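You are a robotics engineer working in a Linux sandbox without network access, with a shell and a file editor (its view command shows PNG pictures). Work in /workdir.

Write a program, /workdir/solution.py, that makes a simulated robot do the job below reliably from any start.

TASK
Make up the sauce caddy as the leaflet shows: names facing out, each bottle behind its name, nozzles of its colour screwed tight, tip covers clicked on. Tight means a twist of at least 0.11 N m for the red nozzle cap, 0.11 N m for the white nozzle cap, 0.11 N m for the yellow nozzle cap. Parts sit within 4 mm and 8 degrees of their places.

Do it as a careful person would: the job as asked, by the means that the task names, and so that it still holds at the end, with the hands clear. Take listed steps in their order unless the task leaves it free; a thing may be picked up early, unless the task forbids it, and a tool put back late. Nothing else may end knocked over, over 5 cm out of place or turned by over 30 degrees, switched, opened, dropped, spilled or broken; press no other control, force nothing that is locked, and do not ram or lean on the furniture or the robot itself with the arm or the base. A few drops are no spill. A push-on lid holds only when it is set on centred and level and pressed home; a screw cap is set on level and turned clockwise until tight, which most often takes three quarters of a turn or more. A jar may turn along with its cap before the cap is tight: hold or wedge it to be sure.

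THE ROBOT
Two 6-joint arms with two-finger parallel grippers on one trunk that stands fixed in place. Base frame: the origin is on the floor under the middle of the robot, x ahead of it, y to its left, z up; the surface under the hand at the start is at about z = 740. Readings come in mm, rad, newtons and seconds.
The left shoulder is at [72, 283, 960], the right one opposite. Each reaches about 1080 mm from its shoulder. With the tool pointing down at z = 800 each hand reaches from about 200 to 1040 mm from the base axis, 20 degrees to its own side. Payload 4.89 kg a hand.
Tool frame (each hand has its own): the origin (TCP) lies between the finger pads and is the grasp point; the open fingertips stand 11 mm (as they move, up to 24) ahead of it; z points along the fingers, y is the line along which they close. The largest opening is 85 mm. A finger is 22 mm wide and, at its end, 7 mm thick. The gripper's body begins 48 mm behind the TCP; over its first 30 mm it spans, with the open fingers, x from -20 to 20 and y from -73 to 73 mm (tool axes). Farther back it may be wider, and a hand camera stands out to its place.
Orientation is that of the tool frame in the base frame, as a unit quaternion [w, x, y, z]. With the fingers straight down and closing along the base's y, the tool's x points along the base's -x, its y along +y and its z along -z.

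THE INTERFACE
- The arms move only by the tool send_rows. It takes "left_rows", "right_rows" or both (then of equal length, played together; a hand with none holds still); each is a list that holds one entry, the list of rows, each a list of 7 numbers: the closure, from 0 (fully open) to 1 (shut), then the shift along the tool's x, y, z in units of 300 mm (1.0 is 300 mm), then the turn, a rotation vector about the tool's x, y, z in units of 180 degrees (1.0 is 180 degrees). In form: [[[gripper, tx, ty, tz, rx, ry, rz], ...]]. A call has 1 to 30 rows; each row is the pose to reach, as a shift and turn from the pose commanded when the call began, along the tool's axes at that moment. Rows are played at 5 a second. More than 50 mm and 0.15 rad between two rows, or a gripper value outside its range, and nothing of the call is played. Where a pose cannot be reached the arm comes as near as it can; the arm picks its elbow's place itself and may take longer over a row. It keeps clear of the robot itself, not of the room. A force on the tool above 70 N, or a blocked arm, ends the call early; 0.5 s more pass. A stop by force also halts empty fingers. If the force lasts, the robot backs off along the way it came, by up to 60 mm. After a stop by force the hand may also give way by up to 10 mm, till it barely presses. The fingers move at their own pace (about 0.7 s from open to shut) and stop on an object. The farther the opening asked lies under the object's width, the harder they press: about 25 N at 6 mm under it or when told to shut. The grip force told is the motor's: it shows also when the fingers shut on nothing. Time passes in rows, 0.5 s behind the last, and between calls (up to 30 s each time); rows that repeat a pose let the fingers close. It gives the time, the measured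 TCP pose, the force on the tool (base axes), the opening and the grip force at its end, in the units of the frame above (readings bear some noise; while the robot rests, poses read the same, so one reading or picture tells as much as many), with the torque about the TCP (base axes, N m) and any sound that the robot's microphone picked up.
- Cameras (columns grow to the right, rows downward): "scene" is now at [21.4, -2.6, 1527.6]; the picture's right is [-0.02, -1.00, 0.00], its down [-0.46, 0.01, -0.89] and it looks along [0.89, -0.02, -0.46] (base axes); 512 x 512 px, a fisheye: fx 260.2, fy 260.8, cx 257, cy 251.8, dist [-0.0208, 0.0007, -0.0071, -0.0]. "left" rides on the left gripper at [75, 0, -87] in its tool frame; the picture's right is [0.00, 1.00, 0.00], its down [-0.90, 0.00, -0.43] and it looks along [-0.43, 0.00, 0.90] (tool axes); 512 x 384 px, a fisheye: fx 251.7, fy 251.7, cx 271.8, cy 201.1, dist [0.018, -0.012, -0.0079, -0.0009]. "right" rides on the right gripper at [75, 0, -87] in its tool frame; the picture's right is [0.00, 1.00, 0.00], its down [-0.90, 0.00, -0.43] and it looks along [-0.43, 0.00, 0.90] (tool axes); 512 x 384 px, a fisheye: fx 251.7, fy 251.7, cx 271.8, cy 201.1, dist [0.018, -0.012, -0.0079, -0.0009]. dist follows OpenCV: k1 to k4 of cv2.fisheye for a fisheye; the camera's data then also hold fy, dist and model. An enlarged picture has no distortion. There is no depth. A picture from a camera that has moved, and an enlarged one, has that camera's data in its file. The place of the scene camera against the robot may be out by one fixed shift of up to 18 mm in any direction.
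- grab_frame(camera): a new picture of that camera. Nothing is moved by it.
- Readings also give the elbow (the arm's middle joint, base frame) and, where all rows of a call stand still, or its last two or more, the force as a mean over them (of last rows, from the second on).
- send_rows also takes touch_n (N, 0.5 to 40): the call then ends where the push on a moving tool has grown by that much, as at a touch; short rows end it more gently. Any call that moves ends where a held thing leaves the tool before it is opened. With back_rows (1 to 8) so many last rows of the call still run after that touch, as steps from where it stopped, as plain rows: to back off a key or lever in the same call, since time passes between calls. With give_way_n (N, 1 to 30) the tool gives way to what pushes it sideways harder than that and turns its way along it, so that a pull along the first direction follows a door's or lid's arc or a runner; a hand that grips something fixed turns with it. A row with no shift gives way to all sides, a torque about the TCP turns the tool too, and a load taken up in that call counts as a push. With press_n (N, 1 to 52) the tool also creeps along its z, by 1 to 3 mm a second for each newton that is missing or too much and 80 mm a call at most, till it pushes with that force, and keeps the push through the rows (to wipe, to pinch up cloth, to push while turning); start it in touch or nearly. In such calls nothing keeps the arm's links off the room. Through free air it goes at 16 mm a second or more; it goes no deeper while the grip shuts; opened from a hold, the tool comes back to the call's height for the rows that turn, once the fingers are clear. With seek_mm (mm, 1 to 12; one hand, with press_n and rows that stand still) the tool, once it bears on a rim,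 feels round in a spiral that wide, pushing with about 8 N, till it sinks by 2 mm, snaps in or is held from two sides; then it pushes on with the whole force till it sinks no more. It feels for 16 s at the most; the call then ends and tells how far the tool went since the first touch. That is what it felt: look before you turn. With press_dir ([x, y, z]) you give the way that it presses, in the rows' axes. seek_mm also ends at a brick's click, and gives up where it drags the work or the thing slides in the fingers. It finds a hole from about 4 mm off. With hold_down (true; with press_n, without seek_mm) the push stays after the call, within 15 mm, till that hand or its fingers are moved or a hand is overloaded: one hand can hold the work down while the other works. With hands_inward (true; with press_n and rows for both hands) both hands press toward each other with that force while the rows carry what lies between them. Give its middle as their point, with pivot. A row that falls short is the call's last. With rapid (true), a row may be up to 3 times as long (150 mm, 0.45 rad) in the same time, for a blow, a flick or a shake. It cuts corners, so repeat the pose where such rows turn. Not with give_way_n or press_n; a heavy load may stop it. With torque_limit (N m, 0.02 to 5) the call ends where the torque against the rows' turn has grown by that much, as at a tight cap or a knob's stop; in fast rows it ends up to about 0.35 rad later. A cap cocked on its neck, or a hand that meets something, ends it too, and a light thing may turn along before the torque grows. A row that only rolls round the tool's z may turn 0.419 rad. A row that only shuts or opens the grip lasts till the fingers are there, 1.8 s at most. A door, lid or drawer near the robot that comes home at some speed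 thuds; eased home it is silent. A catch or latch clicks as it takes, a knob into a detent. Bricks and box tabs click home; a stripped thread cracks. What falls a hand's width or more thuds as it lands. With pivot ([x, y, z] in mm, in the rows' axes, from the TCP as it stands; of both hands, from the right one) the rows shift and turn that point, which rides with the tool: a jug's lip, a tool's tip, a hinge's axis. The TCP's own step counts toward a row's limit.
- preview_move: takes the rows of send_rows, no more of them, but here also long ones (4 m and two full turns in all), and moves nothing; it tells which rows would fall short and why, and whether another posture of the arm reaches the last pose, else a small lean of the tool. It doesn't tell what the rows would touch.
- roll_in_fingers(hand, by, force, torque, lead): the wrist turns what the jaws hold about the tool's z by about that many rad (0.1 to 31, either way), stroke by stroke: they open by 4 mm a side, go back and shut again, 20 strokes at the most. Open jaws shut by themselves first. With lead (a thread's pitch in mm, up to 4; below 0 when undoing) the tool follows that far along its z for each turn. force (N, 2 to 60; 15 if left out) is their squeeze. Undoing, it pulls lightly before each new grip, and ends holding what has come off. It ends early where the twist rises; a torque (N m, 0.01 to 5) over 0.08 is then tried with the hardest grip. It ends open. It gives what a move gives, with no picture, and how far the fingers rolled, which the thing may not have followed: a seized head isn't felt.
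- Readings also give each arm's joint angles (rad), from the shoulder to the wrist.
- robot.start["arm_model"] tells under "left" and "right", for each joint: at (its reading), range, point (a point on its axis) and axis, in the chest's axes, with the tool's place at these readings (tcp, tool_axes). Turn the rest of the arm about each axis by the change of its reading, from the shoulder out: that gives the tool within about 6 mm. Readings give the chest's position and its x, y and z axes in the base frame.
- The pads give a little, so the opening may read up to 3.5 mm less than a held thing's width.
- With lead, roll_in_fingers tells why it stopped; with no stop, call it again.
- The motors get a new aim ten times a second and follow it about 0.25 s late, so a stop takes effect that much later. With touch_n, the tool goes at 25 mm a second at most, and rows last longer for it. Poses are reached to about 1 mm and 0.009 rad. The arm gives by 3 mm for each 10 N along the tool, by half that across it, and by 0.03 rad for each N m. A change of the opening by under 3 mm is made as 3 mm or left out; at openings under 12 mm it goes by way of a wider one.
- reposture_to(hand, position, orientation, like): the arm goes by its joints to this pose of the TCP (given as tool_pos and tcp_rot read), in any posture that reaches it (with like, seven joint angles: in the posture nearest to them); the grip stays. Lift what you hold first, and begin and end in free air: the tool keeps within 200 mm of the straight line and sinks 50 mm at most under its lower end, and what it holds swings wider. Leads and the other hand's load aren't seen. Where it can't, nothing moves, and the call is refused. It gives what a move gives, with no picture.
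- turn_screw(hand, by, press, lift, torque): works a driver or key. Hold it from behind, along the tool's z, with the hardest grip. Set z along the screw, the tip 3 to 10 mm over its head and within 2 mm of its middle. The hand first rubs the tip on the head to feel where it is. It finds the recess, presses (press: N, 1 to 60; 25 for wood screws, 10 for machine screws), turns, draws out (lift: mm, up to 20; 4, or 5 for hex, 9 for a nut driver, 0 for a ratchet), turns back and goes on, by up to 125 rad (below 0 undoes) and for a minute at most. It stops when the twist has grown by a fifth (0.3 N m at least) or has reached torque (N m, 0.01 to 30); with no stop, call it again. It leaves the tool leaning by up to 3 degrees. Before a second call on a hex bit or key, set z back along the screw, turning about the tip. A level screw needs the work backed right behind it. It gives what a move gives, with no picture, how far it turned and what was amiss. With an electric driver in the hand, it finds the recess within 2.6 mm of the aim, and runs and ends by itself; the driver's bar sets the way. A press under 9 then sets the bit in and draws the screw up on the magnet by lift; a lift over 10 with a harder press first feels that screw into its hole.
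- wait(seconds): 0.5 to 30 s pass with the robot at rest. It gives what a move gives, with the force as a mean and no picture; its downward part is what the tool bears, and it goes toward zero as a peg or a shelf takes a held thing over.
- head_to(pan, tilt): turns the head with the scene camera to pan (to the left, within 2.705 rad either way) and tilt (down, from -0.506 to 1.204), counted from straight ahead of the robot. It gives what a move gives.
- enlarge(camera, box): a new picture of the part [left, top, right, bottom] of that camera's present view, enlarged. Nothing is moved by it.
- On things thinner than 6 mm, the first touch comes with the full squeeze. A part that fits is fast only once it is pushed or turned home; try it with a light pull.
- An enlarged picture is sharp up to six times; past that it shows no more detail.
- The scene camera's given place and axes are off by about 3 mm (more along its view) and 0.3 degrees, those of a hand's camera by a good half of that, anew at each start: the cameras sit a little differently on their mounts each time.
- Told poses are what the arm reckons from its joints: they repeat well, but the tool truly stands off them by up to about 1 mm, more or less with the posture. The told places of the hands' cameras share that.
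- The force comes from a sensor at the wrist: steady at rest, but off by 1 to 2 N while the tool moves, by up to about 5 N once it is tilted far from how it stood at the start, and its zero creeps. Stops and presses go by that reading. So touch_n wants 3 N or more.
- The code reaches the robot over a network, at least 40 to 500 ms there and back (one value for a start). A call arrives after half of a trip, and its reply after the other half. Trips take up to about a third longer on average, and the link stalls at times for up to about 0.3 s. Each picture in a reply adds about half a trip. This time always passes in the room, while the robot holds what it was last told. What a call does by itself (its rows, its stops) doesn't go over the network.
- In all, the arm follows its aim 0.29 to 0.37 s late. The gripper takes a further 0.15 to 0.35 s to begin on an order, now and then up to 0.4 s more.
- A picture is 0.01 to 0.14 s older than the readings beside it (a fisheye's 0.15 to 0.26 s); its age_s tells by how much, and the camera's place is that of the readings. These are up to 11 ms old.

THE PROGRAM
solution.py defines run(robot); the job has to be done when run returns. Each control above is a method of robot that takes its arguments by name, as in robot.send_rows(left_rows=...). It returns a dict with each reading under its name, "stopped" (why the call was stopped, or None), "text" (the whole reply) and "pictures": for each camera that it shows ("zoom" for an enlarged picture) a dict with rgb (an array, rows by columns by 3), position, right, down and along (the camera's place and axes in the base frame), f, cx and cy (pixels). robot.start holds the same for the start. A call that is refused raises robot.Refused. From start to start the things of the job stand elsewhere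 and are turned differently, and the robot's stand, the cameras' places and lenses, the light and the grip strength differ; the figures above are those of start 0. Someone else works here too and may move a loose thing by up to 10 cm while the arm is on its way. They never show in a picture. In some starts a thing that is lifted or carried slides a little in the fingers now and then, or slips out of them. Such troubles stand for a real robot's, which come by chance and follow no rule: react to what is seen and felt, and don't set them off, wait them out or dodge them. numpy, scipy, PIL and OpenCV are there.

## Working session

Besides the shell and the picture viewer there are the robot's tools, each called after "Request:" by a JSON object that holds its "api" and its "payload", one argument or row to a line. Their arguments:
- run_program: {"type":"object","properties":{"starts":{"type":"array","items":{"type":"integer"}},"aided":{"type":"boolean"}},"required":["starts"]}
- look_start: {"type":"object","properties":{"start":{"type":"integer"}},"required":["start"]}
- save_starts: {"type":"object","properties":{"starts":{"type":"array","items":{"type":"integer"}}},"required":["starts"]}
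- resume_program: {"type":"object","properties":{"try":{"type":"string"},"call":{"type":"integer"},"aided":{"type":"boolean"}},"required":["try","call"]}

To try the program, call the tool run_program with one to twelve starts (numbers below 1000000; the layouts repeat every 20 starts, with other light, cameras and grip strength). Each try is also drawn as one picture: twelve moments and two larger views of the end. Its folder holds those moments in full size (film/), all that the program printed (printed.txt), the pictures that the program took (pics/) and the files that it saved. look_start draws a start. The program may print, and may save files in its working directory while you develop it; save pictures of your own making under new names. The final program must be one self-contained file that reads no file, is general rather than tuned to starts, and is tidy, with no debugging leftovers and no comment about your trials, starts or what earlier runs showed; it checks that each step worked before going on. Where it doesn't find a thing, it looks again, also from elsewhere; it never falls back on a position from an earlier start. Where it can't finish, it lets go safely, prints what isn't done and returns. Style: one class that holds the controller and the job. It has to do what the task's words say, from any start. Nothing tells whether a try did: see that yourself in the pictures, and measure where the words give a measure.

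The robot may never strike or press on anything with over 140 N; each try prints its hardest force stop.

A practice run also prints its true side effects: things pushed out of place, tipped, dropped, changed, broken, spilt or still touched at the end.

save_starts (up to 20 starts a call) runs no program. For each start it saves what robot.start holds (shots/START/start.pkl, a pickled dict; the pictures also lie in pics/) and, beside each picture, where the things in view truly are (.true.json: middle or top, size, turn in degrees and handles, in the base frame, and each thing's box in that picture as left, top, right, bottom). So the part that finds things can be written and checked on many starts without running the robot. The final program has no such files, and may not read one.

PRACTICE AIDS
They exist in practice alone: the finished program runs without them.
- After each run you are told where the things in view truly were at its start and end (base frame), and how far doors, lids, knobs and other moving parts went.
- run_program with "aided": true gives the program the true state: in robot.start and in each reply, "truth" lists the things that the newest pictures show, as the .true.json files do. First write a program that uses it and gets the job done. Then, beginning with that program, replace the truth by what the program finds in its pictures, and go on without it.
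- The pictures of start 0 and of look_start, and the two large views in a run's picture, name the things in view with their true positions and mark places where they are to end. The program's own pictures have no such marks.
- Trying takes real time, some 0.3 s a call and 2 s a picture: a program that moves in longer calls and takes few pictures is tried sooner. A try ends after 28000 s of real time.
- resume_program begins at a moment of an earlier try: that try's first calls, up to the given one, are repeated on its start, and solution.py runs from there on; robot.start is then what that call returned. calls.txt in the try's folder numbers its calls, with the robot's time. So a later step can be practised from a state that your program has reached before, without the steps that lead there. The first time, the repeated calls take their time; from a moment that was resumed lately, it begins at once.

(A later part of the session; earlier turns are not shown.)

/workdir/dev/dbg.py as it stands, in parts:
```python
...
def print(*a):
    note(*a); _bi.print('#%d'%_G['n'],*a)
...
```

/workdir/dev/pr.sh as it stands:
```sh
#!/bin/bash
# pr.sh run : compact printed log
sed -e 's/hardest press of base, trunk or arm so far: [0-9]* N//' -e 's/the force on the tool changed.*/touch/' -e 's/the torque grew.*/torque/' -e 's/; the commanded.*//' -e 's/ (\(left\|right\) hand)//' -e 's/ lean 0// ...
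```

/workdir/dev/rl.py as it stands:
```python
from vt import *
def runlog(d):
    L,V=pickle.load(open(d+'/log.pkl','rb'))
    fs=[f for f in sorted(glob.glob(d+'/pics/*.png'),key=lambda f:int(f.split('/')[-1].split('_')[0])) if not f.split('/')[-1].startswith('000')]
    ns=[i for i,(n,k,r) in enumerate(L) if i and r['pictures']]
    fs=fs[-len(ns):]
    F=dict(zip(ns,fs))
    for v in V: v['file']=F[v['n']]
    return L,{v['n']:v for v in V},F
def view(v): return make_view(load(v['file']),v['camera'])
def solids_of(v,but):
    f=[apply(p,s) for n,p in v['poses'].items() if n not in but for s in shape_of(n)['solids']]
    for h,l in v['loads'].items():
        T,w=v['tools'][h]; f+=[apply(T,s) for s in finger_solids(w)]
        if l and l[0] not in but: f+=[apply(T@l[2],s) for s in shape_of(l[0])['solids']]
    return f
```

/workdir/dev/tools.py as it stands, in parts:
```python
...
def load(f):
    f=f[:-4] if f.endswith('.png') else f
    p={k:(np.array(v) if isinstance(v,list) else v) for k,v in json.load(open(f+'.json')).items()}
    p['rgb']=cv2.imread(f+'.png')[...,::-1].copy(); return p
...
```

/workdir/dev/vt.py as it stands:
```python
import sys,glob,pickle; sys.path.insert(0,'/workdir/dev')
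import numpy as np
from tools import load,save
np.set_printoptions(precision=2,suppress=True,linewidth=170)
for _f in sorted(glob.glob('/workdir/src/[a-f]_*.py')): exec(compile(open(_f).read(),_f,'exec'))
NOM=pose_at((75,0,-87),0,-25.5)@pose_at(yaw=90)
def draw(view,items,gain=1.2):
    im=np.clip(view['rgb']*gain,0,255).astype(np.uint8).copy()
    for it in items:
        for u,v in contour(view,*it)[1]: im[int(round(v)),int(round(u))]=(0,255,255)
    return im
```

Request:
{"api": "run_program", "payload": {
  "starts": [1,12,16,22,23,24,25,28,29,30,31,34],
  "aided": true
}}

```text
start 1: the program ran to its end; ended at 1071 s after 490 calls; force stops 0; side effects: none; picture: runs/019_start1/film.png
truly, at the start (base frame, mm): sauce caddy middle [721.0, -146.0, 764.0], turned 92.0 degrees; name strip middle [800.0, -347.0, 775.0], turned -91.0 degrees; red sauce bottle middle [819.0, 242.0, 811.0], turned -141.0 degrees; white sauce bottle middle [768.0, 103.0, 811.0], turned -53.0 degrees; yellow sauce bottle middle [593.0, 173.0, 811.0], turned -60.0 degrees; red nozzle cap middle [591.0, -145.0, 763.0], turned 180.0 degrees; red tip cover middle [752.0, -536.0, 747.0], turned -21.0 degrees; white nozzle cap middle [634.0, -374.0, 763.0], turned -48.0 degrees; white tip cover middle [656.0, -296.0, 747.0], turned -125.0 degrees; yellow nozzle cap middle [567.0, -19.0, 763.0], turned 118.0 degrees; yellow tip cover middle [723.0, -430.0, 747.0], turned -113.0 degrees; drying rest middle [800.0, -347.0, 753.0], turned -91.0 degrees
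truly, at the end (base frame, mm): sauce caddy middle [720.0, -146.0, 764.0], turned 92.0 degrees; name strip middle [757.0, -145.0, 776.0], turned 92.0 degrees; red sauce bottle middle [718.0, -219.0, 820.0], turned 178.0 degrees; white sauce bottle middle [716.0, -147.0, 820.0], turned -92.0 degrees; yellow sauce bottle middle [712.0, -75.0, 820.0], turned -51.0 degrees; red nozzle cap middle [718.0, -219.0, 901.0], turned -126.0 degrees; red tip cover middle [718.0, -219.0, 924.0], turned -177.0 degrees; white nozzle cap middle [716.0, -147.0, 901.0], turned 14.0 degrees; white tip cover middle [716.0, -147.0, 924.0], turned -180.0 degrees; yellow nozzle cap middle [712.0, -75.0, 901.0], turned -40.0 degrees; yellow tip cover middle [712.0, -75.0, 924.0], turned -160.0 degrees
#47 Trouble: the strip slipped.
#139 Trouble: the right arm was stopped on its way.
#348 Trouble: the yellow cap slipped.
#490 The caddy is made up.

start 12: the program ran to its end; ended at 862 s after 397 calls; force stops 0; side effects: none; picture: runs/019_start12/film.png
truly, at the start (base frame, mm): sauce caddy middle [620.0, 47.0, 764.0], turned 175.0 degrees; name strip middle [849.0, -284.0, 775.0], turned -105.0 degrees; red sauce bottle middle [641.0, 469.0, 811.0], turned 85.0 degrees; white sauce bottle middle [644.0, 168.0, 811.0], turned 78.0 degrees; yellow sauce bottle middle [770.0, 343.0, 811.0], turned -118.0 degrees; red nozzle cap middle [522.0, -153.0, 763.0], turned -167.0 degrees; red tip cover middle [745.0, -367.0, 747.0], turned -29.0 degrees; white nozzle cap middle [662.0, -412.0, 763.0], turned -31.0 degrees; white tip cover middle [703.0, -160.0, 747.0], turned 147.0 degrees; yellow nozzle cap middle [581.0, -232.0, 763.0], turned 94.0 degrees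; yellow tip cover middle [627.0, -290.0, 749.0], turned -85.0 degrees; drying rest middle [849.0, -284.0, 753.0], turned -105.0 degrees
truly, at the end (base frame, mm): sauce caddy middle [621.0, 45.0, 764.0], turned 174.0 degrees; name strip middle [624.0, 82.0, 776.0], turned 174.0 degrees; red sauce bottle middle [691.0, 33.0, 820.0], turned 40.0 degrees; white sauce bottle middle [621.0, 40.0, 820.0], turned 63.0 degrees; yellow sauce bottle middle [549.0, 48.0, 820.0], turned -145.0 degrees; red nozzle cap middle [691.0, 33.0, 901.0], turned 11.0 degrees; red tip cover middle [691.0, 33.0, 924.0], turned -127.0 degrees; white nozzle cap middle [621.0, 40.0, 901.0], turned 128.0 degrees; white tip cover middle [621.0, 40.0, 924.0], turned -126.0 degrees; yellow nozzle cap middle [549.0, 48.0, 901.0], turned -84.0 degrees; yellow tip cover middle [549.0, 48.0, 924.0], turned -51.0 degrees
#191 Trouble: the white cap is not where it was.
#397 The caddy is made up.

start 16: the program ran to its end; ended at 957 s after 426 calls; force stops 0; side effects: none; picture: runs/019_start16/film.png
truly, at the start (base frame, mm): sauce caddy middle [482.0, 72.0, 764.0], turned 5.0 degrees; name strip middle [718.0, -182.0, 775.0], turned -93.0 degrees; red sauce bottle middle [478.0, 400.0, 811.0], turned 76.0 degrees; white sauce bottle middle [667.0, 75.0, 811.0], turned 57.0 degrees; yellow sauce bottle middle [655.0, 263.0, 811.0], turned -79.0 degrees; red nozzle cap middle [554.0, -186.0, 763.0], turned -4.0 degrees; red tip cover middle [644.0, -341.0, 747.0], turned -90.0 degrees; white nozzle cap middle [552.0, -416.0, 763.0], turned 114.0 degrees; white tip cover middle [679.0, -58.0, 749.0], turned -96.0 degrees; yellow nozzle cap middle [436.0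, 172.0, 763.0], turned 46.0 degrees; yellow tip cover middle [510.0, -114.0, 747.0], turned -2.0 degrees; drying rest middle [718.0, -182.0, 753.0], turned -93.0 degrees; leaflet middle [899.0, -198.0, 873.0], turned -86.0 degrees
truly, at the end (base frame, mm): sauce caddy middle [482.0, 73.0, 764.0], turned 5.0 degrees; name strip middle [485.0, 35.0, 776.0], turned 5.0 degrees; red sauce bottle middle [411.0, 71.0, 820.0], turned 30.0 degrees; white sauce bottle middle [483.0, 78.0, 820.0], turned 52.0 degrees; yellow sauce bottle middle [554.0, 84.0, 820.0], turned -105.0 degrees; red nozzle cap middle [411.0, 71.0, 901.0], turned 172.0 degrees; red tip cover middle [411.0, 71.0, 924.0], turned -157.0 degrees; white nozzle cap middle [483.0, 78.0, 901.0], turned -66.0 degrees; white tip cover middle [483.0, 78.0, 924.0], turned -86.0 degrees; yellow nozzle cap middle [554.0, 84.0, 901.0], turned -99.0 degrees; yellow tip cover middle [554.0, 84.0, 924.0], turned -103.0 degrees
#117 Trouble: the left arm was stopped on its way.
#378 Trouble: the white cover slipped.
#426 The caddy is made up.

start 22: the program ran to its end; ended at 832 s after 405 calls; force stops 0; side effects: none; picture: runs/019_start22/film.png
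truly, at the start (base frame, mm): sauce caddy middle [622.0, -74.0, 764.0], turned -80.0 degrees; name strip middle [759.0, -326.0, 775.0], turned -96.0 degrees; red sauce bottle middle [500.0, 344.0, 811.0], turned 36.0 degrees; white sauce bottle middle [750.0, 102.0, 811.0], turned 7.0 degrees; yellow sauce bottle middle [598.0, 277.0, 811.0], turned -111.0 degrees; red nozzle cap middle [483.0, -236.0, 763.0], turned -45.0 degrees; red tip cover middle [733.0, -472.0, 747.0], turned 21.0 degrees; white nozzle cap middle [742.0, -113.0, 763.0], turned 4.0 degrees; white tip cover middle [767.0, -195.0, 747.0], turned -139.0 degrees; yellow nozzle cap middle [597.0, -310.0, 763.0], turned -98.0 degrees; yellow tip cover middle [675.0, -293.0, 749.0], turned -107.0 degrees; drying rest middle [759.0, -326.0, 753.0], turned -96.0 degrees; leaflet middle [943.0, -405.0, 873.0], turned -85.0 degrees
truly, at the end (base frame, mm): sauce caddy middle [624.0, -74.0, 764.0], turned -80.0 degrees; name strip middle [587.0, -81.0, 776.0], turned -80.0 degrees; red sauce bottle middle [615.0, -4.0, 820.0], turned -3.0 degrees; white sauce bottle middle [628.0, -73.0, 820.0], turned -25.0 degrees; yellow sauce bottle middle [642.0, -144.0, 820.0], turned -152.0 degrees; red nozzle cap middle [615.0, -4.0, 901.0], turned 133.0 degrees; red tip cover middle [615.0, -4.0, 924.0], turned -171.0 degrees; white nozzle cap middle [628.0, -73.0, 901.0], turned 13.0 degrees; white tip cover middle [628.0, -73.0, 924.0], turned -170.0 degrees; yellow nozzle cap middle [642.0, -144.0, 901.0], turned 77.0 degrees; yellow tip cover middle [642.0, -144.0, 924.0], turned -96.0 degrees
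#335 Trouble: the fingers missed the red cover.
#405 The caddy is made up.

start 23: the program ran to its end; ended at 942 s after 444 calls; force stops 0; side effects: none; picture: runs/019_start23/film.png
truly, at the start (base frame, mm): sauce caddy middle [626.0, -2.0, 764.0], turned -94.0 degrees; name strip middle [711.0, -317.0, 775.0], turned -89.0 degrees; red sauce bottle middle [606.0, 443.0, 811.0], turned 31.0 degrees; white sauce bottle middle [477.0, 114.0, 811.0], turned 0.0 degrees; yellow sauce bottle middle [744.0, 308.0, 811.0], turned -96.0 degrees; red nozzle cap middle [439.0, -397.0, 763.0], turned -45.0 degrees; red tip cover middle [522.0, -376.0, 747.0], turned -63.0 degrees; white nozzle cap middle [437.0, -7.0, 763.0], turned 31.0 degrees; white tip cover middle [572.0, -194.0, 747.0], turned -54.0 degrees; yellow nozzle cap middle [783.0, -191.0, 763.0], turned 135.0 degrees; yellow tip cover middle [651.0, -276.0, 747.0], turned -96.0 degrees; drying rest middle [711.0, -317.0, 753.0], turned -89.0 degrees
truly, at the end (base frame, mm): sauce caddy middle [628.0, -2.0, 764.0], turned -94.0 degrees; name strip middle [590.0, 0.0, 776.0], turned -94.0 degrees; red sauce bottle middle [638.0, 71.0, 820.0], turned -14.0 degrees; white sauce bottle middle [633.0, -2.0, 820.0], turned 6.0 degrees; yellow sauce bottle middle [628.0, -75.0, 820.0], turned -149.0 degrees; red nozzle cap middle [638.0, 71.0, 901.0], turned 170.0 degrees; red tip cover middle [638.0, 71.0, 924.0], turned -29.0 degrees; white nozzle cap middle [633.0, -2.0, 901.0], turned 56.0 degrees; white tip cover middle [633.0, -2.0, 924.0], turned -157.0 degrees; yellow nozzle cap middle [628.0, -75.0, 901.0], turned -55.0 degrees; yellow tip cover middle [628.0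, -75.0, 924.0], turned -178.0 degrees
#337 Trouble: the red cover slipped.
#412 Trouble: the yellow cover did not click on.
#444 The caddy is made up.

start 24: the program ran to its end; ended at 948 s after 425 calls; force stops 0; side effects: none; picture: runs/019_start24/film.png
truly, at the start (base frame, mm): sauce caddy middle [714.0, -58.0, 764.0], turned -87.0 degrees; name strip middle [736.0, -371.0, 775.0], turned -90.0 degrees; red sauce bottle middle [851.0, 410.0, 811.0], turned -135.0 degrees; white sauce bottle middle [640.0, 137.0, 811.0], turned -71.0 degrees; yellow sauce bottle middle [884.0, 156.0, 811.0], turned -135.0 degrees; red nozzle cap middle [892.0, -304.0, 763.0], turned 47.0 degrees; red tip cover middle [674.0, -502.0, 747.0], turned -42.0 degrees; white nozzle cap middle [904.0, -119.0, 763.0], turned 74.0 degrees; white tip cover middle [801.0, -170.0, 747.0], turned 60.0 degrees; yellow nozzle cap middle [620.0, -295.0, 763.0], turned 81.0 degrees; yellow tip cover middle [832.0, -324.0, 747.0], turned 84.0 degrees; drying rest middle [736.0, -371.0, 753.0], turned -90.0 degrees
truly, at the end (base frame, mm): sauce caddy middle [715.0, -58.0, 764.0], turned -87.0 degrees; name strip middle [678.0, -60.0, 776.0], turned -87.0 degrees; red sauce bottle middle [716.0, 14.0, 820.0], turned -162.0 degrees; white sauce bottle middle [720.0, -59.0, 820.0], turned -49.0 degrees; yellow sauce bottle middle [722.0, -130.0, 820.0], turned -173.0 degrees; red nozzle cap middle [716.0, 14.0, 901.0], turned -66.0 degrees; red tip cover middle [716.0, 14.0, 924.0], turned -158.0 degrees; white nozzle cap middle [720.0, -59.0, 901.0], turned -110.0 degrees; white tip cover middle [720.0, -59.0, 924.0], turned -149.0 degrees; yellow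 nozzle cap middle [722.0, -130.0, 901.0], turned -107.0 degrees; yellow tip cover middle [722.0, -130.0, 924.0], turned -178.0 degrees
#143 Trouble: the red cap slipped.
#217 Trouble: the white cap slipped.
#233 Trouble: the white cap slipped.
#425 The caddy is made up.

start 25: the program ran to its end; ended at 1110 s after 489 calls; force stops 0; side effects: none; picture: runs/019_start25/film.png
truly, at the start (base frame, mm): sauce caddy middle [807.0, -92.0, 764.0], turned -87.0 degrees; name strip middle [898.0, -371.0, 775.0], turned -90.0 degrees; red sauce bottle middle [676.0, 278.0, 811.0], turned 172.0 degrees; white sauce bottle middle [911.0, 27.0, 811.0], turned -118.0 degrees; yellow sauce bottle middle [665.0, 183.0, 811.0], turned 150.0 degrees; red nozzle cap middle [649.0, -260.0, 763.0], turned -97.0 degrees; red tip cover middle [781.0, -476.0, 749.0], turned -69.0 degrees; white nozzle cap middle [609.0, -496.0, 763.0], turned 159.0 degrees; white tip cover middle [738.0, -245.0, 747.0], turned -4.0 degrees; yellow nozzle cap middle [923.0, -92.0, 763.0], turned 77.0 degrees; yellow tip cover middle [824.0, -406.0, 747.0], turned 173.0 degrees
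truly, at the end (base frame, mm): sauce caddy middle [809.0, -92.0, 764.0], turned -86.0 degrees; name strip middle [773.0, -95.0, 776.0], turned -86.0 degrees; red sauce bottle middle [810.0, -19.0, 820.0], turned 136.0 degrees; white sauce bottle middle [814.0, -92.0, 820.0], turned -164.0 degrees; yellow sauce bottle middle [819.0, -163.0, 820.0], turned -115.0 degrees; red nozzle cap middle [810.0, -19.0, 901.0], turned 81.0 degrees; red tip cover middle [810.0, -19.0, 924.0], turned -166.0 degrees; white nozzle cap middle [814.0, -92.0, 901.0], turned -8.0 degrees; white tip cover middle [814.0, -92.0, 924.0], turned -158.0 degrees; yellow nozzle cap middle [819.0, -163.0, 901.0], turned 146.0 degrees; yellow tip cover middle [819.0, -163.0, 924.0], turned -78.0 degrees
#120 Trouble: the right arm was stopped on its way.
#122 Trouble: the yellow bottle slipped.
#312 Trouble: the yellow cap slipped.
#416 Trouble: the red cover slipped.
#489 The caddy is made up.

start 28: the program ran to its end; ended at 1350 s after 635 calls; force stops 0; side effects: none; picture: runs/019_start28/film.png
truly, at the start (base frame, mm): sauce caddy middle [778.0, 88.0, 764.0], turned 7.0 degrees; name strip middle [866.0, -183.0, 775.0], turned -96.0 degrees; red sauce bottle middle [654.0, 495.0, 811.0], turned -96.0 degrees; white sauce bottle middle [857.0, 248.0, 811.0], turned -89.0 degrees; yellow sauce bottle middle [689.0, 350.0, 811.0], turned -119.0 degrees; red nozzle cap middle [671.0, -36.0, 763.0], turned 174.0 degrees; red tip cover middle [820.0, -353.0, 747.0], turned 77.0 degrees; white nozzle cap middle [619.0, -234.0, 763.0], turned 15.0 degrees; white tip cover middle [806.0, -87.0, 749.0], turned -117.0 degrees; yellow nozzle cap middle [530.0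, -190.0, 763.0], turned -101.0 degrees; yellow tip cover middle [764.0, -103.0, 747.0], turned 136.0 degrees
truly, at the end (base frame, mm): sauce caddy middle [778.0, 88.0, 764.0], turned 7.0 degrees; name strip middle [783.0, 50.0, 776.0], turned 7.0 degrees; red sauce bottle middle [706.0, 83.0, 820.0], turned -129.0 degrees; white sauce bottle middle [777.0, 93.0, 820.0], turned -103.0 degrees; yellow sauce bottle middle [848.0, 103.0, 820.0], turned -142.0 degrees; red nozzle cap middle [706.0, 83.0, 901.0], turned -15.0 degrees; red tip cover middle [706.0, 83.0, 924.0], turned -139.0 degrees; white nozzle cap middle [777.0, 93.0, 901.0], turned 30.0 degrees; white tip cover middle [777.0, 93.0, 924.0], turned -111.0 degrees; yellow nozzle cap middle [848.0, 103.0, 901.0], turned -73.0 degrees; yellow tip cover middle [776.0, -59.0, 747.0], turned -2.0 degrees
#367 Trouble: the red cover did not click on.
#396 Trouble: the red cover did not click on.
#472 Trouble: the yellow cover did not click on.
#503 Trouble: the yellow cover did not click on.
#534 Trouble: the yellow cover did not click on.
#565 Trouble: the yellow cover did not click on.
#596 Trouble: the yellow cover did not click on.
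#627 Trouble: the yellow cover did not click on.
#627 Giving up: the yellow cover did not click on.
#635 Not done: yellow cover.

start 29: the program ran to its end; ended at 845 s after 401 calls; force stops 0; side effects: none; picture: runs/019_start29/film.png
truly, at the start (base frame, mm): sauce caddy middle [659.0, 18.0, 764.0], turned -121.0 degrees; name strip middle [822.0, -205.0, 775.0], turned -85.0 degrees; red sauce bottle middle [602.0, 495.0, 811.0], turned 10.0 degrees; white sauce bottle middle [759.0, 274.0, 811.0], turned -117.0 degrees; yellow sauce bottle middle [596.0, 255.0, 811.0], turned 2.0 degrees; red nozzle cap middle [526.0, -172.0, 763.0], turned 42.0 degrees; red tip cover middle [709.0, -397.0, 747.0], turned 97.0 degrees; white nozzle cap middle [617.0, -226.0, 763.0], turned 82.0 degrees; white tip cover middle [696.0, -172.0, 747.0], turned -35.0 degrees; yellow nozzle cap middle [838.0, 21.0, 763.0], turned -66.0 degrees; yellow tip cover middle [761.0, -266.0, 747.0], turned 9.0 degrees; drying rest middle [822.0, -205.0, 753.0], turned -85.0 degrees
truly, at the end (base frame, mm): sauce caddy middle [659.0, 18.0, 764.0], turned -121.0 degrees; name strip middle [627.0, 37.0, 776.0], turned -121.0 degrees; red sauce bottle middle [701.0, 76.0, 820.0], turned -30.0 degrees; white sauce bottle middle [664.0, 14.0, 820.0], turned -99.0 degrees; yellow sauce bottle middle [627.0, -47.0, 820.0], turned 21.0 degrees; red nozzle cap middle [701.0, 76.0, 901.0], turned -140.0 degrees; red tip cover middle [701.0, 76.0, 924.0], turned 178.0 degrees; white nozzle cap middle [664.0, 14.0, 901.0], turned 107.0 degrees; white tip cover middle [664.0, 14.0, 924.0], turned -132.0 degrees; yellow nozzle cap middle [627.0, -47.0, 901.0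], turned 84.0 degrees; yellow tip cover middle [627.0, -47.0, 924.0], turned 123.0 degrees
#377 Trouble: the yellow cover is not where it was.
#401 The caddy is made up.

start 30: the program ran to its end; ended at 1173 s after 485 calls; force stops 0; side effects: none; picture: runs/019_start30/film.png
truly, at the start (base frame, mm): sauce caddy middle [750.0, -57.0, 764.0], turned -89.0 degrees; name strip middle [855.0, -340.0, 775.0], turned -95.0 degrees; red sauce bottle middle [849.0, 346.0, 811.0], turned 91.0 degrees; white sauce bottle middle [844.0, 22.0, 811.0], turned -101.0 degrees; yellow sauce bottle middle [699.0, 162.0, 811.0], turned -98.0 degrees; red nozzle cap middle [692.0, -549.0, 763.0], turned 85.0 degrees; red tip cover middle [656.0, -338.0, 747.0], turned -6.0 degrees; white nozzle cap middle [882.0, -185.0, 763.0], turned 131.0 degrees; white tip cover middle [792.0, -219.0, 747.0], turned -104.0 degrees; yellow nozzle cap middle [682.0, -262.0, 763.0], turned 1.0 degrees; yellow tip cover middle [718.0, -326.0, 747.0], turned -145.0 degrees; drying rest middle [855.0, -340.0, 753.0], turned -95.0 degrees
truly, at the end (base frame, mm): sauce caddy middle [751.0, -57.0, 764.0], turned -89.0 degrees; name strip middle [714.0, -58.0, 776.0], turned -89.0 degrees; red sauce bottle middle [755.0, 15.0, 820.0], turned 72.0 degrees; white sauce bottle middle [757.0, -56.0, 820.0], turned -129.0 degrees; yellow sauce bottle middle [758.0, -129.0, 820.0], turned -77.0 degrees; red nozzle cap middle [755.0, 15.0, 901.0], turned -73.0 degrees; red tip cover middle [755.0, 15.0, 924.0], turned -170.0 degrees; white nozzle cap middle [757.0, -56.0, 901.0], turned 179.0 degrees; white tip cover middle [757.0, -56.0, 924.0], turned -157.0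 degrees; yellow nozzle cap middle [758.0, -129.0, 901.0], turned 173.0 degrees; yellow tip cover middle [758.0, -129.0, 924.0], turned -167.0 degrees
#345 Trouble: the red cover did not click on.
#424 Trouble: the yellow cover did not click on.
#454 Trouble: the yellow cover did not click on.
#485 The caddy is made up.

start 31: the program ran to its end; ended at 923 s after 399 calls; force stops 0; side effects: none; picture: runs/019_start31/film.png
truly, at the start (base frame, mm): sauce caddy middle [727.0, -127.0, 764.0], turned -114.0 degrees; name strip middle [859.0, -420.0, 775.0], turned -109.0 degrees; red sauce bottle middle [664.0, 314.0, 811.0], turned 93.0 degrees; white sauce bottle middle [808.0, 66.0, 811.0], turned 30.0 degrees; yellow sauce bottle middle [725.0, 114.0, 811.0], turned -94.0 degrees; red nozzle cap middle [564.0, -379.0, 763.0], turned -113.0 degrees; red tip cover middle [782.0, -554.0, 747.0], turned -75.0 degrees; white nozzle cap middle [747.0, -365.0, 763.0], turned 71.0 degrees; white tip cover middle [746.0, -285.0, 749.0], turned -111.0 degrees; yellow nozzle cap middle [720.0, -481.0, 763.0], turned -36.0 degrees; yellow tip cover middle [788.0, -487.0, 747.0], turned 59.0 degrees
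truly, at the end (base frame, mm): sauce caddy middle [728.0, -128.0, 764.0], turned -114.0 degrees; name strip middle [694.0, -112.0, 776.0], turned -114.0 degrees; red sauce bottle middle [761.0, -64.0, 820.0], turned 67.0 degrees; white sauce bottle middle [732.0, -130.0, 820.0], turned -25.0 degrees; yellow sauce bottle middle [703.0, -194.0, 820.0], turned -99.0 degrees; red nozzle cap middle [761.0, -64.0, 901.0], turned 65.0 degrees; red tip cover middle [761.0, -64.0, 924.0], turned -176.0 degrees; white nozzle cap middle [732.0, -130.0, 901.0], turned 112.0 degrees; white tip cover middle [732.0, -130.0, 924.0], turned -75.0 degrees; yellow nozzle cap middle [703.0, -194.0, 901.0], turned 154.0 degrees; yellow tip cover middle [703.0, -194.0, 924.0], turned -173.0 degrees
#131 Trouble: the red cap is not where it was.
#399 The caddy is made up.

start 34: the program ran to its end; ended at 868 s after 380 calls; force stops 0; side effects: none; picture: runs/019_start34/film.png
truly, at the start (base frame, mm): sauce caddy middle [767.0, -122.0, 764.0], turned -163.0 degrees; name strip middle [924.0, -332.0, 775.0], turned -86.0 degrees; red sauce bottle middle [895.0, 263.0, 811.0], turned -88.0 degrees; white sauce bottle middle [769.0, 7.0, 811.0], turned -52.0 degrees; yellow sauce bottle middle [910.0, 151.0, 811.0], turned -58.0 degrees; red nozzle cap middle [778.0, -562.0, 763.0], turned -31.0 degrees; red tip cover middle [866.0, -516.0, 747.0], turned -69.0 degrees; white nozzle cap middle [772.0, -345.0, 763.0], turned -169.0 degrees; white tip cover middle [848.0, -302.0, 747.0], turned 12.0 degrees; yellow nozzle cap middle [780.0, -261.0, 763.0], turned -155.0 degrees; yellow tip cover middle [864.0, -417.0, 749.0], turned -75.0 degrees
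truly, at the end (base frame, mm): sauce caddy middle [768.0, -124.0, 764.0], turned -163.0 degrees; name strip middle [757.0, -88.0, 776.0], turned -163.0 degrees; red sauce bottle middle [837.0, -109.0, 820.0], turned -122.0 degrees; white sauce bottle middle [769.0, -129.0, 820.0], turned -56.0 degrees; yellow sauce bottle middle [700.0, -149.0, 820.0], turned -72.0 degrees; red nozzle cap middle [837.0, -109.0, 901.0], turned 160.0 degrees; red tip cover middle [837.0, -109.0, 924.0], turned -112.0 degrees; white nozzle cap middle [769.0, -129.0, 901.0], turned 3.0 degrees; white tip cover middle [769.0, -129.0, 924.0], turned -75.0 degrees; yellow nozzle cap middle [700.0, -149.0, 901.0], turned -58.0 degrees; yellow tip cover middle [700.0, -149.0, 924.0], turned -49.0 degrees
#252 Trouble: the yellow cap is not where it was.
#380 The caddy is made up.
```

```bash
cd /workdir; p(){ bash dev/pr.sh $1 | awk -v a=$2 -v b=$3 '{n=substr($1,2)+0} n>=a && n<=b' | cut -c1-190; }; p 019_start28 340 505; echo; p 019_start23 395 444
```

```text
#340 twists [0.32]
#340   truth cap [848.0, 103.0, 901.0] -74.00 bottle -143.00 holder F [-0.4, 2.1, 2.5] [-0.5, -0.06, -0.18]
#344 fetch red cover 0.24 ('right', (4, 0), array([ 820.51, -346.48,  767.85,   77.4 ,  -30.  ]))
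#348 pick red cover [ 819.1 -352.3  747.1] yaw 77.6 lean 90 1.00 TRUE [820.0, -353.0, 747.0] yaw 77.0 tilt 90 err [-0.9  0.7  0.1]
#353    right {'touch_n': 6} [819.9, -347.3, 768.1] F [0.4, -0.1, -1.7] T [-0.05, 0.06, -0.06] w 33.60
#360 in hand red cover moved [ 0.31  0.24 -0.43] 1.13 [0.92 0.92 0.47 0.38 0.34 0.6 ]
#360 nozzle red cap [706.2  83.5 900.5] yaw 7.4 0.93 err [ 0.2  0.5 -0.5]
#364    right {'touch_n': 4} [687.9, 74.4, 930.3] F [-2.4, -0.1, 4.0] T [-0.23, 0.13, -0.29] w 14.50 stopped in row 12: touch
#364 cover on [-0.41  0.16 38.12]
#365    right {'press_n': 12} [687.7, 74.3, 929.8] F [-2.4, 0.2, 12.2] T [-0.15, -0.05, -0.32] w 14.50
#365 cover pressed [-0.5   0.19 37.83]
#367 Trouble: the red cover did not click on.
#370    right {'touch_n': 3.5} [575.3, 66.2, 767.3] F [-0.5, 0.5, -0.9] T [-0.14, -0.07, 0.03] w 14.50 stopped in row 15: touch
#375 inspect red cover [576.2  60.9 747.1] yaw 90.1 lean 90 1.00 [0.97 0.96 0.8  0.78] TRUE [577.0, 61.0, 747.0] yaw -1.0 tilt 90 err [-0.8 -0.1  0.1]
#375 fetch red cover 0.18 ('right', (4, 0), array([576.15,  66.86, 767.85,  90.13, -30.  ]))
#378 pick red cover [576.1  61.  747.1] yaw 89.5 lean 90 1.00 TRUE [577.0, 61.0, 747.0] yaw -1.0 tilt 90 err [-0.9 -0.   0.1]
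#383    right {'touch_n': 6} [576.4, 66.9, 767.8] F [-0.3, 0.7, -2.1] T [-0.19, -0.06, 0.0] w 34.00
#389 in hand red cover moved [ 0.05  0.12 -0.18] 0.29 [0.93 0.93 0.47 0.3  0.28 0.61]
#389 nozzle red cap [706.1  83.7 900.4] yaw 7.4 0.97 err [ 0.1  0.7 -0.6]
#393    right {'touch_n': 4} [687.9, 74.7, 931.2] F [-2.3, -0.2, 4.2] T [-0.2, 0.13, -0.29] w 14.10 stopped in row 11: touch
#393 cover on [-0.28  0.47 38.29]
#394    right {'press_n': 12} [687.9, 74.4, 930.4] F [-2.4, -0.2, 12.5] T [-0.13, -0.02, -0.3] w 14.10
#394 cover pressed [-0.14  0.22 37.74]
#396 Trouble: the red cover did not click on.
#399    right {'touch_n': 3.5} [574.6, 65.2, 766.6] F [0.2, 0.3, -1.2] T [-0.14, -0.01, -0.02] w 14.10 stopped in row 15: touch
#404 inspect red cover [574.6  58.8 747.1] yaw 90.7 lean 90 1.00 [0.97 0.96 0.8  0.79] TRUE [575.0, 58.0, 747.0] yaw 1.0 tilt 90 err [-0.4  0.8  0.1]
#404 fetch red cover 0.18 ('right', (4, 0), array([574.53,  64.79, 767.85,  90.68, -30.  ]))
#407 pick red cover [574.   58.7 747.1] yaw 91.1 lean 90 1.00 TRUE [575.0, 58.0, 747.0] yaw 1.0 tilt 90 err [-1.   0.7  0.1]
#412    right {'touch_n': 6} [573.8, 65.1, 767.3] F [-0.5, 0.4, -2.2] T [-0.15, -0.07, 0.01] w 34.00
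#418 in hand red cover moved [ 0.34  0.21 -0.16] 0.98 [0.95 0.93 0.52 0.41 0.36 0.7 ]
#418 nozzle red cap [706.3  83.8 900.4] yaw 7.4 0.92 err [ 0.3  0.8 -0.6]
#422    right {'touch_n': 4} [687.7, 74.1, 931.7] F [-2.5, 0.3, 3.3] T [-0.19, 0.05, -0.31] w 14.10 stopped in row 11: touch
#422 cover on [-0.54 -0.26 38.33]
#423    right {'press_n': 12} [687.8, 74.0, 930.0] F [-2.8, -0.1, 11.6] T [-0.09, -0.04, -0.29] w 14.10 heard: snap
#423 cover pressed [-0.28 -0.22 36.89]
#425 fetch white cover 0.94 ('left', (0, 0), array([807.4 , -87.76, 766.87, -20.  ,   0.  ]))
#431 pick white cover [806.9 -87.5 749.5] yaw 0.0 0.89 err [ 0.9 -0.5  0.5]
#436    left {'touch_n': 6} [806.4, -87.8, 766.8] F [-0.6, 0.0, 0.8] T [0.01, -0.05, -0.01] w 34.40
#442 in hand white cover moved [-0.36  0.24  1.67] 1.39 [0.99 0.97 0.49 0.45 0.63 0.99]
#442 nozzle white cap [777.8  93.  901.7] yaw 7.4 0.74 err [ 0.8 -0.   0.7]
#446    left {'touch_n': 4} [777.7, 93.0, 942.0] F [-1.4, 0.2, 1.9] T [-0.01, -0.07, -0.03] w 14.50 stopped in row 10: touch
#446 cover on [ 0.7  -0.03 38.64]
#447    left {'press_n': 12} [777.8, 92.6, 940.8] F [-2.5, 0.4, 11.8] T [0.06, -0.02, 0.0] w 14.10 heard: snap
#447 cover pressed [ 0.8  -0.45 37.44]
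#449 fetch yellow cover 0.54 ('right', (4, 0), array([760.81, -99.99, 767.94, 135.84, -30.  ]))
#454 pick yellow cover [ 762.5 -103.2  747.2] yaw 136.1 lean 90 1.00 TRUE [764.0, -103.0, 747.0] yaw 136.0 tilt 90 err [-1.5 -0.2  0.2]
#459    right {'touch_n': 6} [758.1, -99.8, 769.0] F [-1.5, 0.3, -1.1] T [-0.05, -0.25, -0.01] w 33.60
#465 in hand yellow cover moved [-0.06  0.4  -0.48] 0.71 [0.94 0.47 0.43 0.61 0.55 0.79]
#465 nozzle yellow cap [847.6 103.1 900.7] yaw 7.4 0.87 err [-0.4  0.1 -0.3]
#469    right {'touch_n': 4} [842.9, 81.8, 930.9] F [-0.8, 1.0, 4.2] T [-0.51, 0.01, -0.16] w 14.50 stopped in row 11: touch
#469 cover on [-0.    0.12 37.99]
#470    right {'press_n': 12} [842.7, 81.7, 930.6] F [-0.7, 1.4, 11.9] T [-0.39, -0.03, -0.17] w 14.50
#470 cover pressed [-0.11  0.02 37.7 ]
#472 Trouble: the yellow cover did not click on.
#476    right {'touch_n': 3.5} [775.1, -65.3, 768.8] F [0.1, 1.2, 2.0] T [-0.25, 0.02, 0.0] w 14.50 stopped in row 15: touch
#481 inspect yellow cover [776.8 -58.6 747.1] yaw -89.7 lean 90 0.96 [1.   1.   0.79 0.79] TRUE [777.0, -59.0, 747.0] yaw 0.0 tilt 90 err [-0.2  0.4  0.1]
#481 fetch yellow cover 0.46 ('right', (4, 0), array([776.86, -64.51, 767.85, -89.68, -30.  ]))
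#484 pick yellow cover [776.7 -59.2 747.1] yaw -89.5 lean 90 1.00 TRUE [777.0, -59.0, 747.0] yaw 0.0 tilt 90 err [-0.3 -0.2  0.1]
#489    right {'touch_n': 6} [776.8, -65.4, 767.7] F [0.0, 1.7, 1.7] T [-0.37, 0.01, -0.01] w 34.40
#496 in hand yellow cover moved [-0.1   0.41 -0.06] 1.68 [1.   0.42 0.5  0.46 0.5  0.27]
#496 nozzle yellow cap [847.4 103.2 900.6] yaw 7.4 0.89 err [-0.6  0.2 -0.4]
#500    right {'touch_n': 4} [843.2, 83.3, 931.2] F [-0.8, 1.4, 4.9] T [-0.56, -0.01, -0.2] w 14.10 stopped in row 11: touch
#500 cover on [ 0.32  0.15 37.86]
#501    right {'press_n': 12} [843.0, 83.3, 930.7] F [-0.5, 1.5, 11.9] T [-0.41, -0.04, -0.21] w 14.10
#501 cover pressed [ 0.26  0.32 37.6 ]
#503 Trouble: the yellow cover did not click on.

#398    right {'touch_n': 6} [650.5, -282.0, 767.9] F [-1.0, 1.2, -0.2] T [-0.12, -0.15, -0.08] w 34.00
#405 in hand yellow cover moved [-0.32  0.02 -0.12] 0.88 [0.9  0.4  0.4  0.47 0.47 0.5 ]
#405 nozzle yellow cap [628.4 -74.5 900.9] yaw -94.2 0.96 err [ 0.4  0.5 -0.1]
#409    right {'touch_n': 4} [608.5, -80.5, 931.5] F [0.3, 0.3, 3.0] T [-0.09, 0.02, -0.05] w 14.00 stopped in row 10: touch
#409 cover on [ 0.25 -0.18 39.13]
#410    right {'press_n': 12} [608.6, -80.3, 928.8] F [0.8, 0.9, 12.4] T [-0.04, -0.21, -0.08] w 14.00
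#410 cover pressed [-0.09  0.08 36.73]
#412 Trouble: the yellow cover did not click on.
#416    right {'touch_n': 3.5} [749.8, -114.9, 766.3] F [-1.5, 0.7, 1.2] T [-0.13, -0.19, -0.09] w 14.00 stopped in row 16: touch
#421 inspect yellow cover [ 750.3 -107.9  747.1] yaw -90.0 lean 90 1.00 [1.   1.   0.81 0.8 ] TRUE [750.0, -108.0, 747.0] yaw 0.0 tilt 90 err [0.3 0.1 0.1]
#421 fetch yellow cover 0.27 ('right', (4, 0), array([ 750.27, -113.86,  767.85,  -90.  ,  -30.  ]))
#424 pick yellow cover [ 749.9 -108.7  747.1] yaw -90.0 lean 90 0.99 TRUE [750.0, -108.0, 747.0] yaw 0.0 tilt 90 err [-0.1 -0.7  0.1]
#429    right {'touch_n': 6} [749.5, -114.5, 767.6] F [-1.3, 1.2, 0.3] T [-0.16, -0.19, -0.08] w 33.60
#436 in hand yellow cover moved [ 0.29  0.15 -0.23] 1.18 [0.88 0.88 0.33 0.46 0.33 0.44]
#436 nozzle yellow cap [628.1 -74.4 900.8] yaw -94.2 0.96 err [ 0.1  0.6 -0.2]
#440    right {'touch_n': 4} [608.5, -79.8, 931.3] F [-0.2, -0.2, 0.9] T [-0.08, -0.03, -0.06] w 14.00 stopped in row 11: touch
#440 cover on [-0.38  0.25 38.25]
#441    right {'press_n': 12} [608.3, -80.1, 929.8] F [0.2, -0.6, 12.5] T [-0.04, -0.23, -0.04] w 14.00 heard: snap
#441 cover pressed [-0.14  0.31 37.09]
#444 The caddy is made up.
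```

```bash
cd /workdir; grep -h "snap" runs/01[89]*/notes.txt | sed -e 's/T \[.*\] w/w/' | cut -c1-150 | awk '{print}' | grep -o "{'[a-z_]*': [0-9]*}" | sort | uniq -c; grep "cover pressed" runs/01[6-9]*/notes.txt | cut -c1-100
```

```text
     65 {'press_n': 12}
runs/017_start10/notes.txt:#531 cover pressed [ 0.18 -0.41 37.3 ]
runs/017_start10/notes.txt:#564 cover pressed [ 0.17 -0.21 36.92]
runs/017_start10/notes.txt:#587 cover pressed [-0.09 -0.42 37.26]
runs/017_start11/notes.txt:#455 cover pressed [-0.48  0.27 37.68]
runs/017_start11/notes.txt:#476 cover pressed [-0.31  0.42 36.69]
runs/017_start11/notes.txt:#498 cover pressed [-0.38 -0.25 37.03]
runs/017_start3/notes.txt:#621 cover pressed [ 0.17 -0.64 37.06]
runs/017_start3/notes.txt:#643 cover pressed [ 0.6  -0.25 36.69]
runs/017_start3/notes.txt:#676 cover pressed [ 0.21 -0.67 36.83]
runs/017_start5/notes.txt:#437 cover pressed [-0.13 -0.1  36.79]
runs/017_start5/notes.txt:#458 cover pressed [ 0.33 -0.67 36.16]
runs/017_start5/notes.txt:#479 cover pressed [ 0.13  0.09 37.58]
runs/017_start8/notes.txt:#472 cover pressed [ 0.    0.31 36.71]
runs/017_start8/notes.txt:#504 cover pressed [-0.53 -0.2  37.39]
runs/017_start8/notes.txt:#530 cover pressed [ 0.5   0.13 36.92]
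runs/018_start0/notes.txt:#396 cover pressed [-0.11 -0.55 37.13]
runs/018_start0/notes.txt:#417 cover pressed [ 0.39  0.03 37.25]
runs/018_start0/notes.txt:#438 cover pressed [ 0.09  0.25 36.99]
runs/018_start12/notes.txt:#338 cover pressed [-0.87 -0.65 37.25]
runs/018_start12/notes.txt:#361 cover pressed [-0.23  0.09 36.37]
runs/018_start12/notes.txt:#382 cover pressed [ 0.33  0.35 36.58]
runs/018_start13/notes.txt:#396 cover pressed [ 0.19 -0.32 37.07]
runs/018_start13/notes.txt:#415 cover pressed [-0.17  0.31 37.07]
runs/018_start13/notes.txt:#436 cover pressed [-0.12 -0.19 36.68]
runs/018_start14/notes.txt:#334 cover pressed [ 0.89 -0.09 37.35]
runs/018_start14/notes.txt:#366 cover pressed [-0.02 -0.15 36.47]
runs/018_start14/notes.txt:#387 cover pressed [-0.44 -0.02 36.25]
runs/018_start15/notes.txt:#320 cover pressed [-0.25  0.16 37.02]
runs/018_start15/notes.txt:#342 cover pressed [ 0.02 -0.09 36.44]
runs/018_start15/notes.txt:#363 cover pressed [-0.13  0.15 36.99]
runs/018_start17/notes.txt:#373 cover pressed [ 0.04 -0.56 37.08]
runs/018_start17/notes.txt:#396 cover pressed [-0.29 -0.04 36.76]
runs/018_start17/notes.txt:#417 cover pressed [-0.25 -0.18 37.47]
runs/018_start18/notes.txt:#360 cover pressed [ 0.05 -0.83 37.03]
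runs/018_start18/notes.txt:#382 cover pressed [-0.48  0.63 36.38]
runs/018_start18/notes.txt:#403 cover pressed [-0.05 -0.33 37.27]
runs/018_start19/notes.txt:#383 cover pressed [ 0.43  0.29 36.81]
runs/018_start19/notes.txt:#404 cover pressed [ 0.14  0.77 35.72]
runs/018_start19/notes.txt:#425 cover pressed [-0.23  0.13 36.63]
runs/018_start6/notes.txt:#339 cover pressed [ 0.01 -0.45 36.67]
runs/018_start6/notes.txt:#361 cover pressed [ 0.23 -0.88 35.97]
runs/018_start6/notes.txt:#384 cover pressed [-0.24 -0.6  36.55]
runs/018_start7/notes.txt:#346 cover pressed [-0.05 -0.12 37.17]
runs/018_start7/notes.txt:#369 cover pressed [-0.09 -0.12 36.56]
runs/018_start7/notes.txt:#390 cover pressed [-0.24 -0.14 36.24]
runs/019_start1/notes.txt:#441 cover pressed [ 0.1   0.46 37.14]
runs/019_start1/notes.txt:#464 cover pressed [ 0.2  -0.16 36.68]
runs/019_start1/notes.txt:#487 cover pressed [-0.02  0.33 37.39]
runs/019_start12/notes.txt:#350 cover pressed [-0.01 -0.13 37.18]
runs/019_start12/notes.txt:#372 cover pressed [ 0.21 -0.33 36.38]
runs/019_start12/notes.txt:#394 cover pressed [-0.37 -0.12 36.68]
runs/019_start16/notes.txt:#366 cover pressed [-0.47 -0.06 37.24]
runs/019_start16/notes.txt:#402 cover pressed [ 0.44  0.7  37.31]
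runs/019_start16/notes.txt:#423 cover pressed [-0.24  0.01 37.06]
runs/019_start22/notes.txt:#358 cover pressed [-0.22 -0.62 37.11]
runs/019_start22/notes.txt:#381 cover pressed [-0.44  0.48 36.32]
runs/019_start22/notes.txt:#402 cover pressed [ 0.03  0.2  36.61]
runs/019_start23/notes.txt:#364 cover pressed [ 0.11 -0.65 37.57]
runs/019_start23/notes.txt:#387 cover pressed [-0.29  0.16 36.21]
runs/019_start23/notes.txt:#410 cover pressed [-0.09  0.08 36.73]
runs/019_start23/notes.txt:#441 cover pressed [-0.14  0.31 37.09]
runs/019_start24/notes.txt:#380 cover pressed [-0.26  0.23 36.75]
runs/019_start24/notes.txt:#401 cover pressed [-0.49  0.06 36.36]
runs/019_start24/notes.txt:#422 cover pressed [-0.37 -0.17 37.23]
runs/019_start25/notes.txt:#444 cover pressed [-0.06 -0.68 37.13]
runs/019_start25/notes.txt:#465 cover pressed [-0.05 -0.73 35.88]
runs/019_start25/notes.txt:#486 cover pressed [-0.13 -0.12 36.74]
runs/019_start28/notes.txt:#365 cover pressed [-0.5   0.19 37.83]
runs/019_start28/notes.txt:#394 cover pressed [-0.14  0.22 37.74]
runs/019_start28/notes.txt:#423 cover pressed [-0.28 -0.22 36.89]
runs/019_start28/notes.txt:#447 cover pressed [ 0.8  -0.45 37.44]
runs/019_start28/notes.txt:#470 cover pressed [-0.11  0.02 37.7 ]
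runs/019_start28/notes.txt:#501 cover pressed [ 0.26  0.32 37.6 ]
runs/019_start28/notes.txt:#532 cover pressed [-0.34  0.23 37.41]
runs/019_start28/notes.txt:#563 cover pressed [-0.21 -0.27 37.4 ]
runs/019_start28/notes.txt:#594 cover pressed [ 0.31 -0.84 37.51]
runs/019_start28/notes.txt:#625 cover pressed [ 0.61 -0.44 37.52]
runs/019_start29/notes.txt:#350 cover pressed [ 1.12 -1.45 37.47]
runs/019_start29/notes.txt:#372 cover pressed [-0.35 -0.1  36.16]
runs/019_start29/notes.txt:#398 cover pressed [-0.51 -0.19 37.02]
runs/019_start30/notes.txt:#343 cover pressed [-0.15  0.14 37.84]
runs/019_start30/notes.txt:#376 cover pressed [ 0.2  -0.28 36.02]
runs/019_start30/notes.txt:#399 cover pressed [-0.27  0.08 36.81]
runs/019_start30/notes.txt:#422 cover pressed [ 0.16 -0.05 37.74]
runs/019_start30/notes.txt:#452 cover pressed [-0.29 -0.24 37.63]
runs/019_start30/notes.txt:#482 cover pressed [-0.45 -0.29 36.93]
runs/019_start31/notes.txt:#353 cover pressed [ 0.18 -0.26 37.  ]
runs/019_start31/notes.txt:#374 cover pressed [-0.57  0.24 36.98]
runs/019_start31/notes.txt:#396 cover pressed [ 0.18  0.25 36.79]
runs/019_start34/notes.txt:#334 cover pressed [ 0.44  0.22 37.05]
runs/019_start34/notes.txt:#355 cover pressed [-0.34  0.05 36.53]
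runs/019_start34/notes.txt:#377 cover pressed [-0.04 -0.13 36.85]
```

```bash
cd /workdir; cat > /tmp/w.py <<'E'
import sys; sys.path.insert(0,'/workdir/dev')
from rl import *
for d in sorted(glob.glob('/workdir/runs/01[189]*')):
    try: L,V=pickle.load(open(d+'/log.pkl','rb'))
    except Exception as e:
        try: L=pickle.load(open(d+'/log.pkl','rb'))
        except Exception: continue
    o=[]
    for i,(n,k,r) in enumerate(L):
        if k.get('press_n',0)>=12 and 'press_dir' in k:
            h='left' if 'left_rows' in k else 'right'; r0=L[i-2][2]; r1=L[i-1][2]
            o.append('%s g%.0f idle%.1f F%.1f dz%.1f %s'%(h[0],r[h+'_grip_force'],r0[h+'_contact_force'][2],r[h+'_contact_force'][2],r[h+'_tool_pos'][2]-r1[h+'_tool_pos'][2],'S' if 'snap' in r['text'] else '-'))
    print(d[-11:],' | '.join(o[:6]))
E
python /tmp/w.py; grep -n -i "press\|snap" runs/011_start3/printed.txt | tail -12 | cut -c1-200
```

```text
/011_start3 r g21 idle0.1 F11.0 dz-0.2 - | r g21 idle7.4 F15.9 dz-1.1 - | r g21 idle11.0 F16.4 dz-4.6 - | r g20 idle-0.5 F11.3 dz-0.1 - | r g21 idle8.1 F15.2 dz-1.6 - | r g21 idle11.3 F15.5 dz-3.1 -
/018_start0 r g26 idle0.0 F11.1 dz-1.5 S | r g25 idle0.0 F12.4 dz-1.2 S | r g25 idle-0.2 F12.4 dz-1.5 S
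/018_start1 
018_start12 r g20 idle0.2 F11.8 dz-1.5 S | r g21 idle0.0 F12.3 dz-1.6 S | r g21 idle0.6 F11.6 dz-1.0 S
018_start13 r g45 idle-0.4 F12.2 dz-1.5 S | r g45 idle-0.6 F12.5 dz-1.1 S | r g45 idle0.1 F10.6 dz-1.3 S
018_start14 r g21 idle0.7 F12.7 dz-1.5 S | r g21 idle0.5 F12.2 dz-1.5 S | r g21 idle-0.7 F11.6 dz-1.4 S
018_start15 r g35 idle-2.2 F11.9 dz-1.6 S | r g36 idle-2.0 F12.0 dz-1.6 S | r g36 idle0.4 F12.1 dz-1.1 S
018_start16 
018_start17 r g21 idle0.4 F12.0 dz-1.7 S | r g22 idle0.6 F11.0 dz-1.4 S | r g23 idle0.5 F11.1 dz-1.2 S
018_start18 r g32 idle1.7 F11.0 dz-1.6 S | r g31 idle2.3 F9.8 dz-1.5 S | r g32 idle2.0 F10.6 dz-1.4 S
018_start19 r g30 idle-0.8 F12.2 dz-1.7 S | r g31 idle-0.3 F12.1 dz-2.1 S | r g32 idle0.0 F11.5 dz-1.6 S
/018_start6 r g38 idle2.2 F9.7 dz-1.4 S | r g38 idle2.7 F10.9 dz-1.6 S | r g38 idle1.7 F10.6 dz-1.5 S
/018_start7 r g22 idle-0.3 F11.3 dz-1.4 S | r g22 idle-0.1 F11.8 dz-1.9 S | r g21 idle0.4 F12.2 dz-1.4 S
/019_start1 r g36 idle0.2 F13.7 dz-1.8 S | r g37 idle-0.5 F11.7 dz-1.5 S | r g37 idle0.6 F12.8 dz-1.3 S
019_start12 r g21 idle0.4 F11.7 dz-1.6 S | r g21 idle0.4 F12.1 dz-1.3 S | r g20 idle0.2 F11.1 dz-1.2 S
019_start16 r g26 idle0.3 F10.5 dz-1.3 S | r g26 idle-0.6 F12.5 dz-1.4 S | r g26 idle-0.9 F13.6 dz-1.7 S
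019_start22 r g26 idle0.3 F11.1 dz-1.6 S | r g27 idle0.6 F11.3 dz-1.4 S | r g27 idle0.3 F12.2 dz-1.4 S
019_start23 l g42 idle0.3 F10.8 dz-1.5 S | r g42 idle-0.1 F12.3 dz-1.6 S | r g42 idle0.2 F12.4 dz-2.7 - | r g42 idle0.3 F12.5 dz-1.5 S
019_start24 r g41 idle-3.6 F13.4 dz-1.6 S | r g40 idle-3.2 F13.4 dz-1.9 S | r g41 idle-2.6 F10.6 dz-1.6 S
019_start25 r g33 idle-2.1 F11.5 dz-1.6 S | r g33 idle-3.1 F11.0 dz-1.7 S | r g33 idle0.6 F11.5 dz-1.3 S
019_start28 r g29 idle2.9 F12.2 dz-0.5 - | r g30 idle2.6 F12.5 dz-0.8 - | r g30 idle2.5 F11.6 dz-1.7 S | l g30 idle0.4 F11.8 dz-1.2 S | r g30 idle3.6 F11.9 dz-0.3 - | r g30 idle3.2 F11.9 dz-0.5 -
019_start29 r g23 idle-0.7 F12.6 dz-1.5 S | r g23 idle-0.1 F10.3 dz-1.4 S | r g24 idle-0.1 F13.1 dz-1.4 S
019_start30 r g36 idle2.4 F11.5 dz-0.5 - | r g36 idle2.6 F10.6 dz-2.2 S | r g36 idle2.3 F11.6 dz-1.3 S | r g36 idle2.4 F11.9 dz-0.7 - | r g35 idle2.7 F11.4 dz-0.6 - | r g36 idle1.7 F10.7 dz-1.5 S
019_start31 r g33 idle-1.9 F12.4 dz-1.8 S | r g33 idle-0.3 F13.5 dz-1.1 S | r g33 idle-1.9 F12.2 dz-1.8 S
019_start34 r g25 idle-3.4 F12.5 dz-1.9 S | r g25 idle-2.3 F11.4 dz-1.5 S | r g25 idle0.0 F12.3 dz-1.2 S
137:#375    right {'press_n': 16} [616.7, -12.5, 926.7] F [3.9, -1.2, 15.2] T [0.31, -0.3, 0.3] w 14.40
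138:#375 cover pressed [-0.33 -0.18 35.95]
139:#376    right {'press_n': 20} [616.7, -12.6, 923.6] F [3.5, -1.9, 15.5] T [0.35, -0.29, 0.35] w 14.40
140:#376 cover pressed [-0.27 -0.17 32.9 ]
148:#407    right {'press_n': 8} [612.0, -81.4, 930.8] F [3.3, -0.6, 7.0] T [0.11, -0.2, 0.19] w 14.40 heard: snap
149:#407 cover pressed [ 0.36 -0.49 37.21]
150:#408    right {'press_n': 12} [611.9, -81.3, 930.7] F [3.0, -1.1, 11.2] T [0.14, -0.25, 0.21] w 14.40
151:#408 cover pressed [ 0.27 -0.57 37.14]
152:#409    right {'press_n': 16} [611.9, -81.1, 929.8] F [3.5, -1.3, 15.8] T [0.19, -0.25, 0.25] w 14.40
153:#409 cover pressed [-0.   -0.48 36.4 ]
154:#410    right {'press_n': 20} [611.7, -81.3, 927.2] F [3.6, -2.1, 17.4] T [0.25, -0.26, 0.33] w 14.40
155:#410 cover pressed [ 0.2  -0.62 33.86]
```

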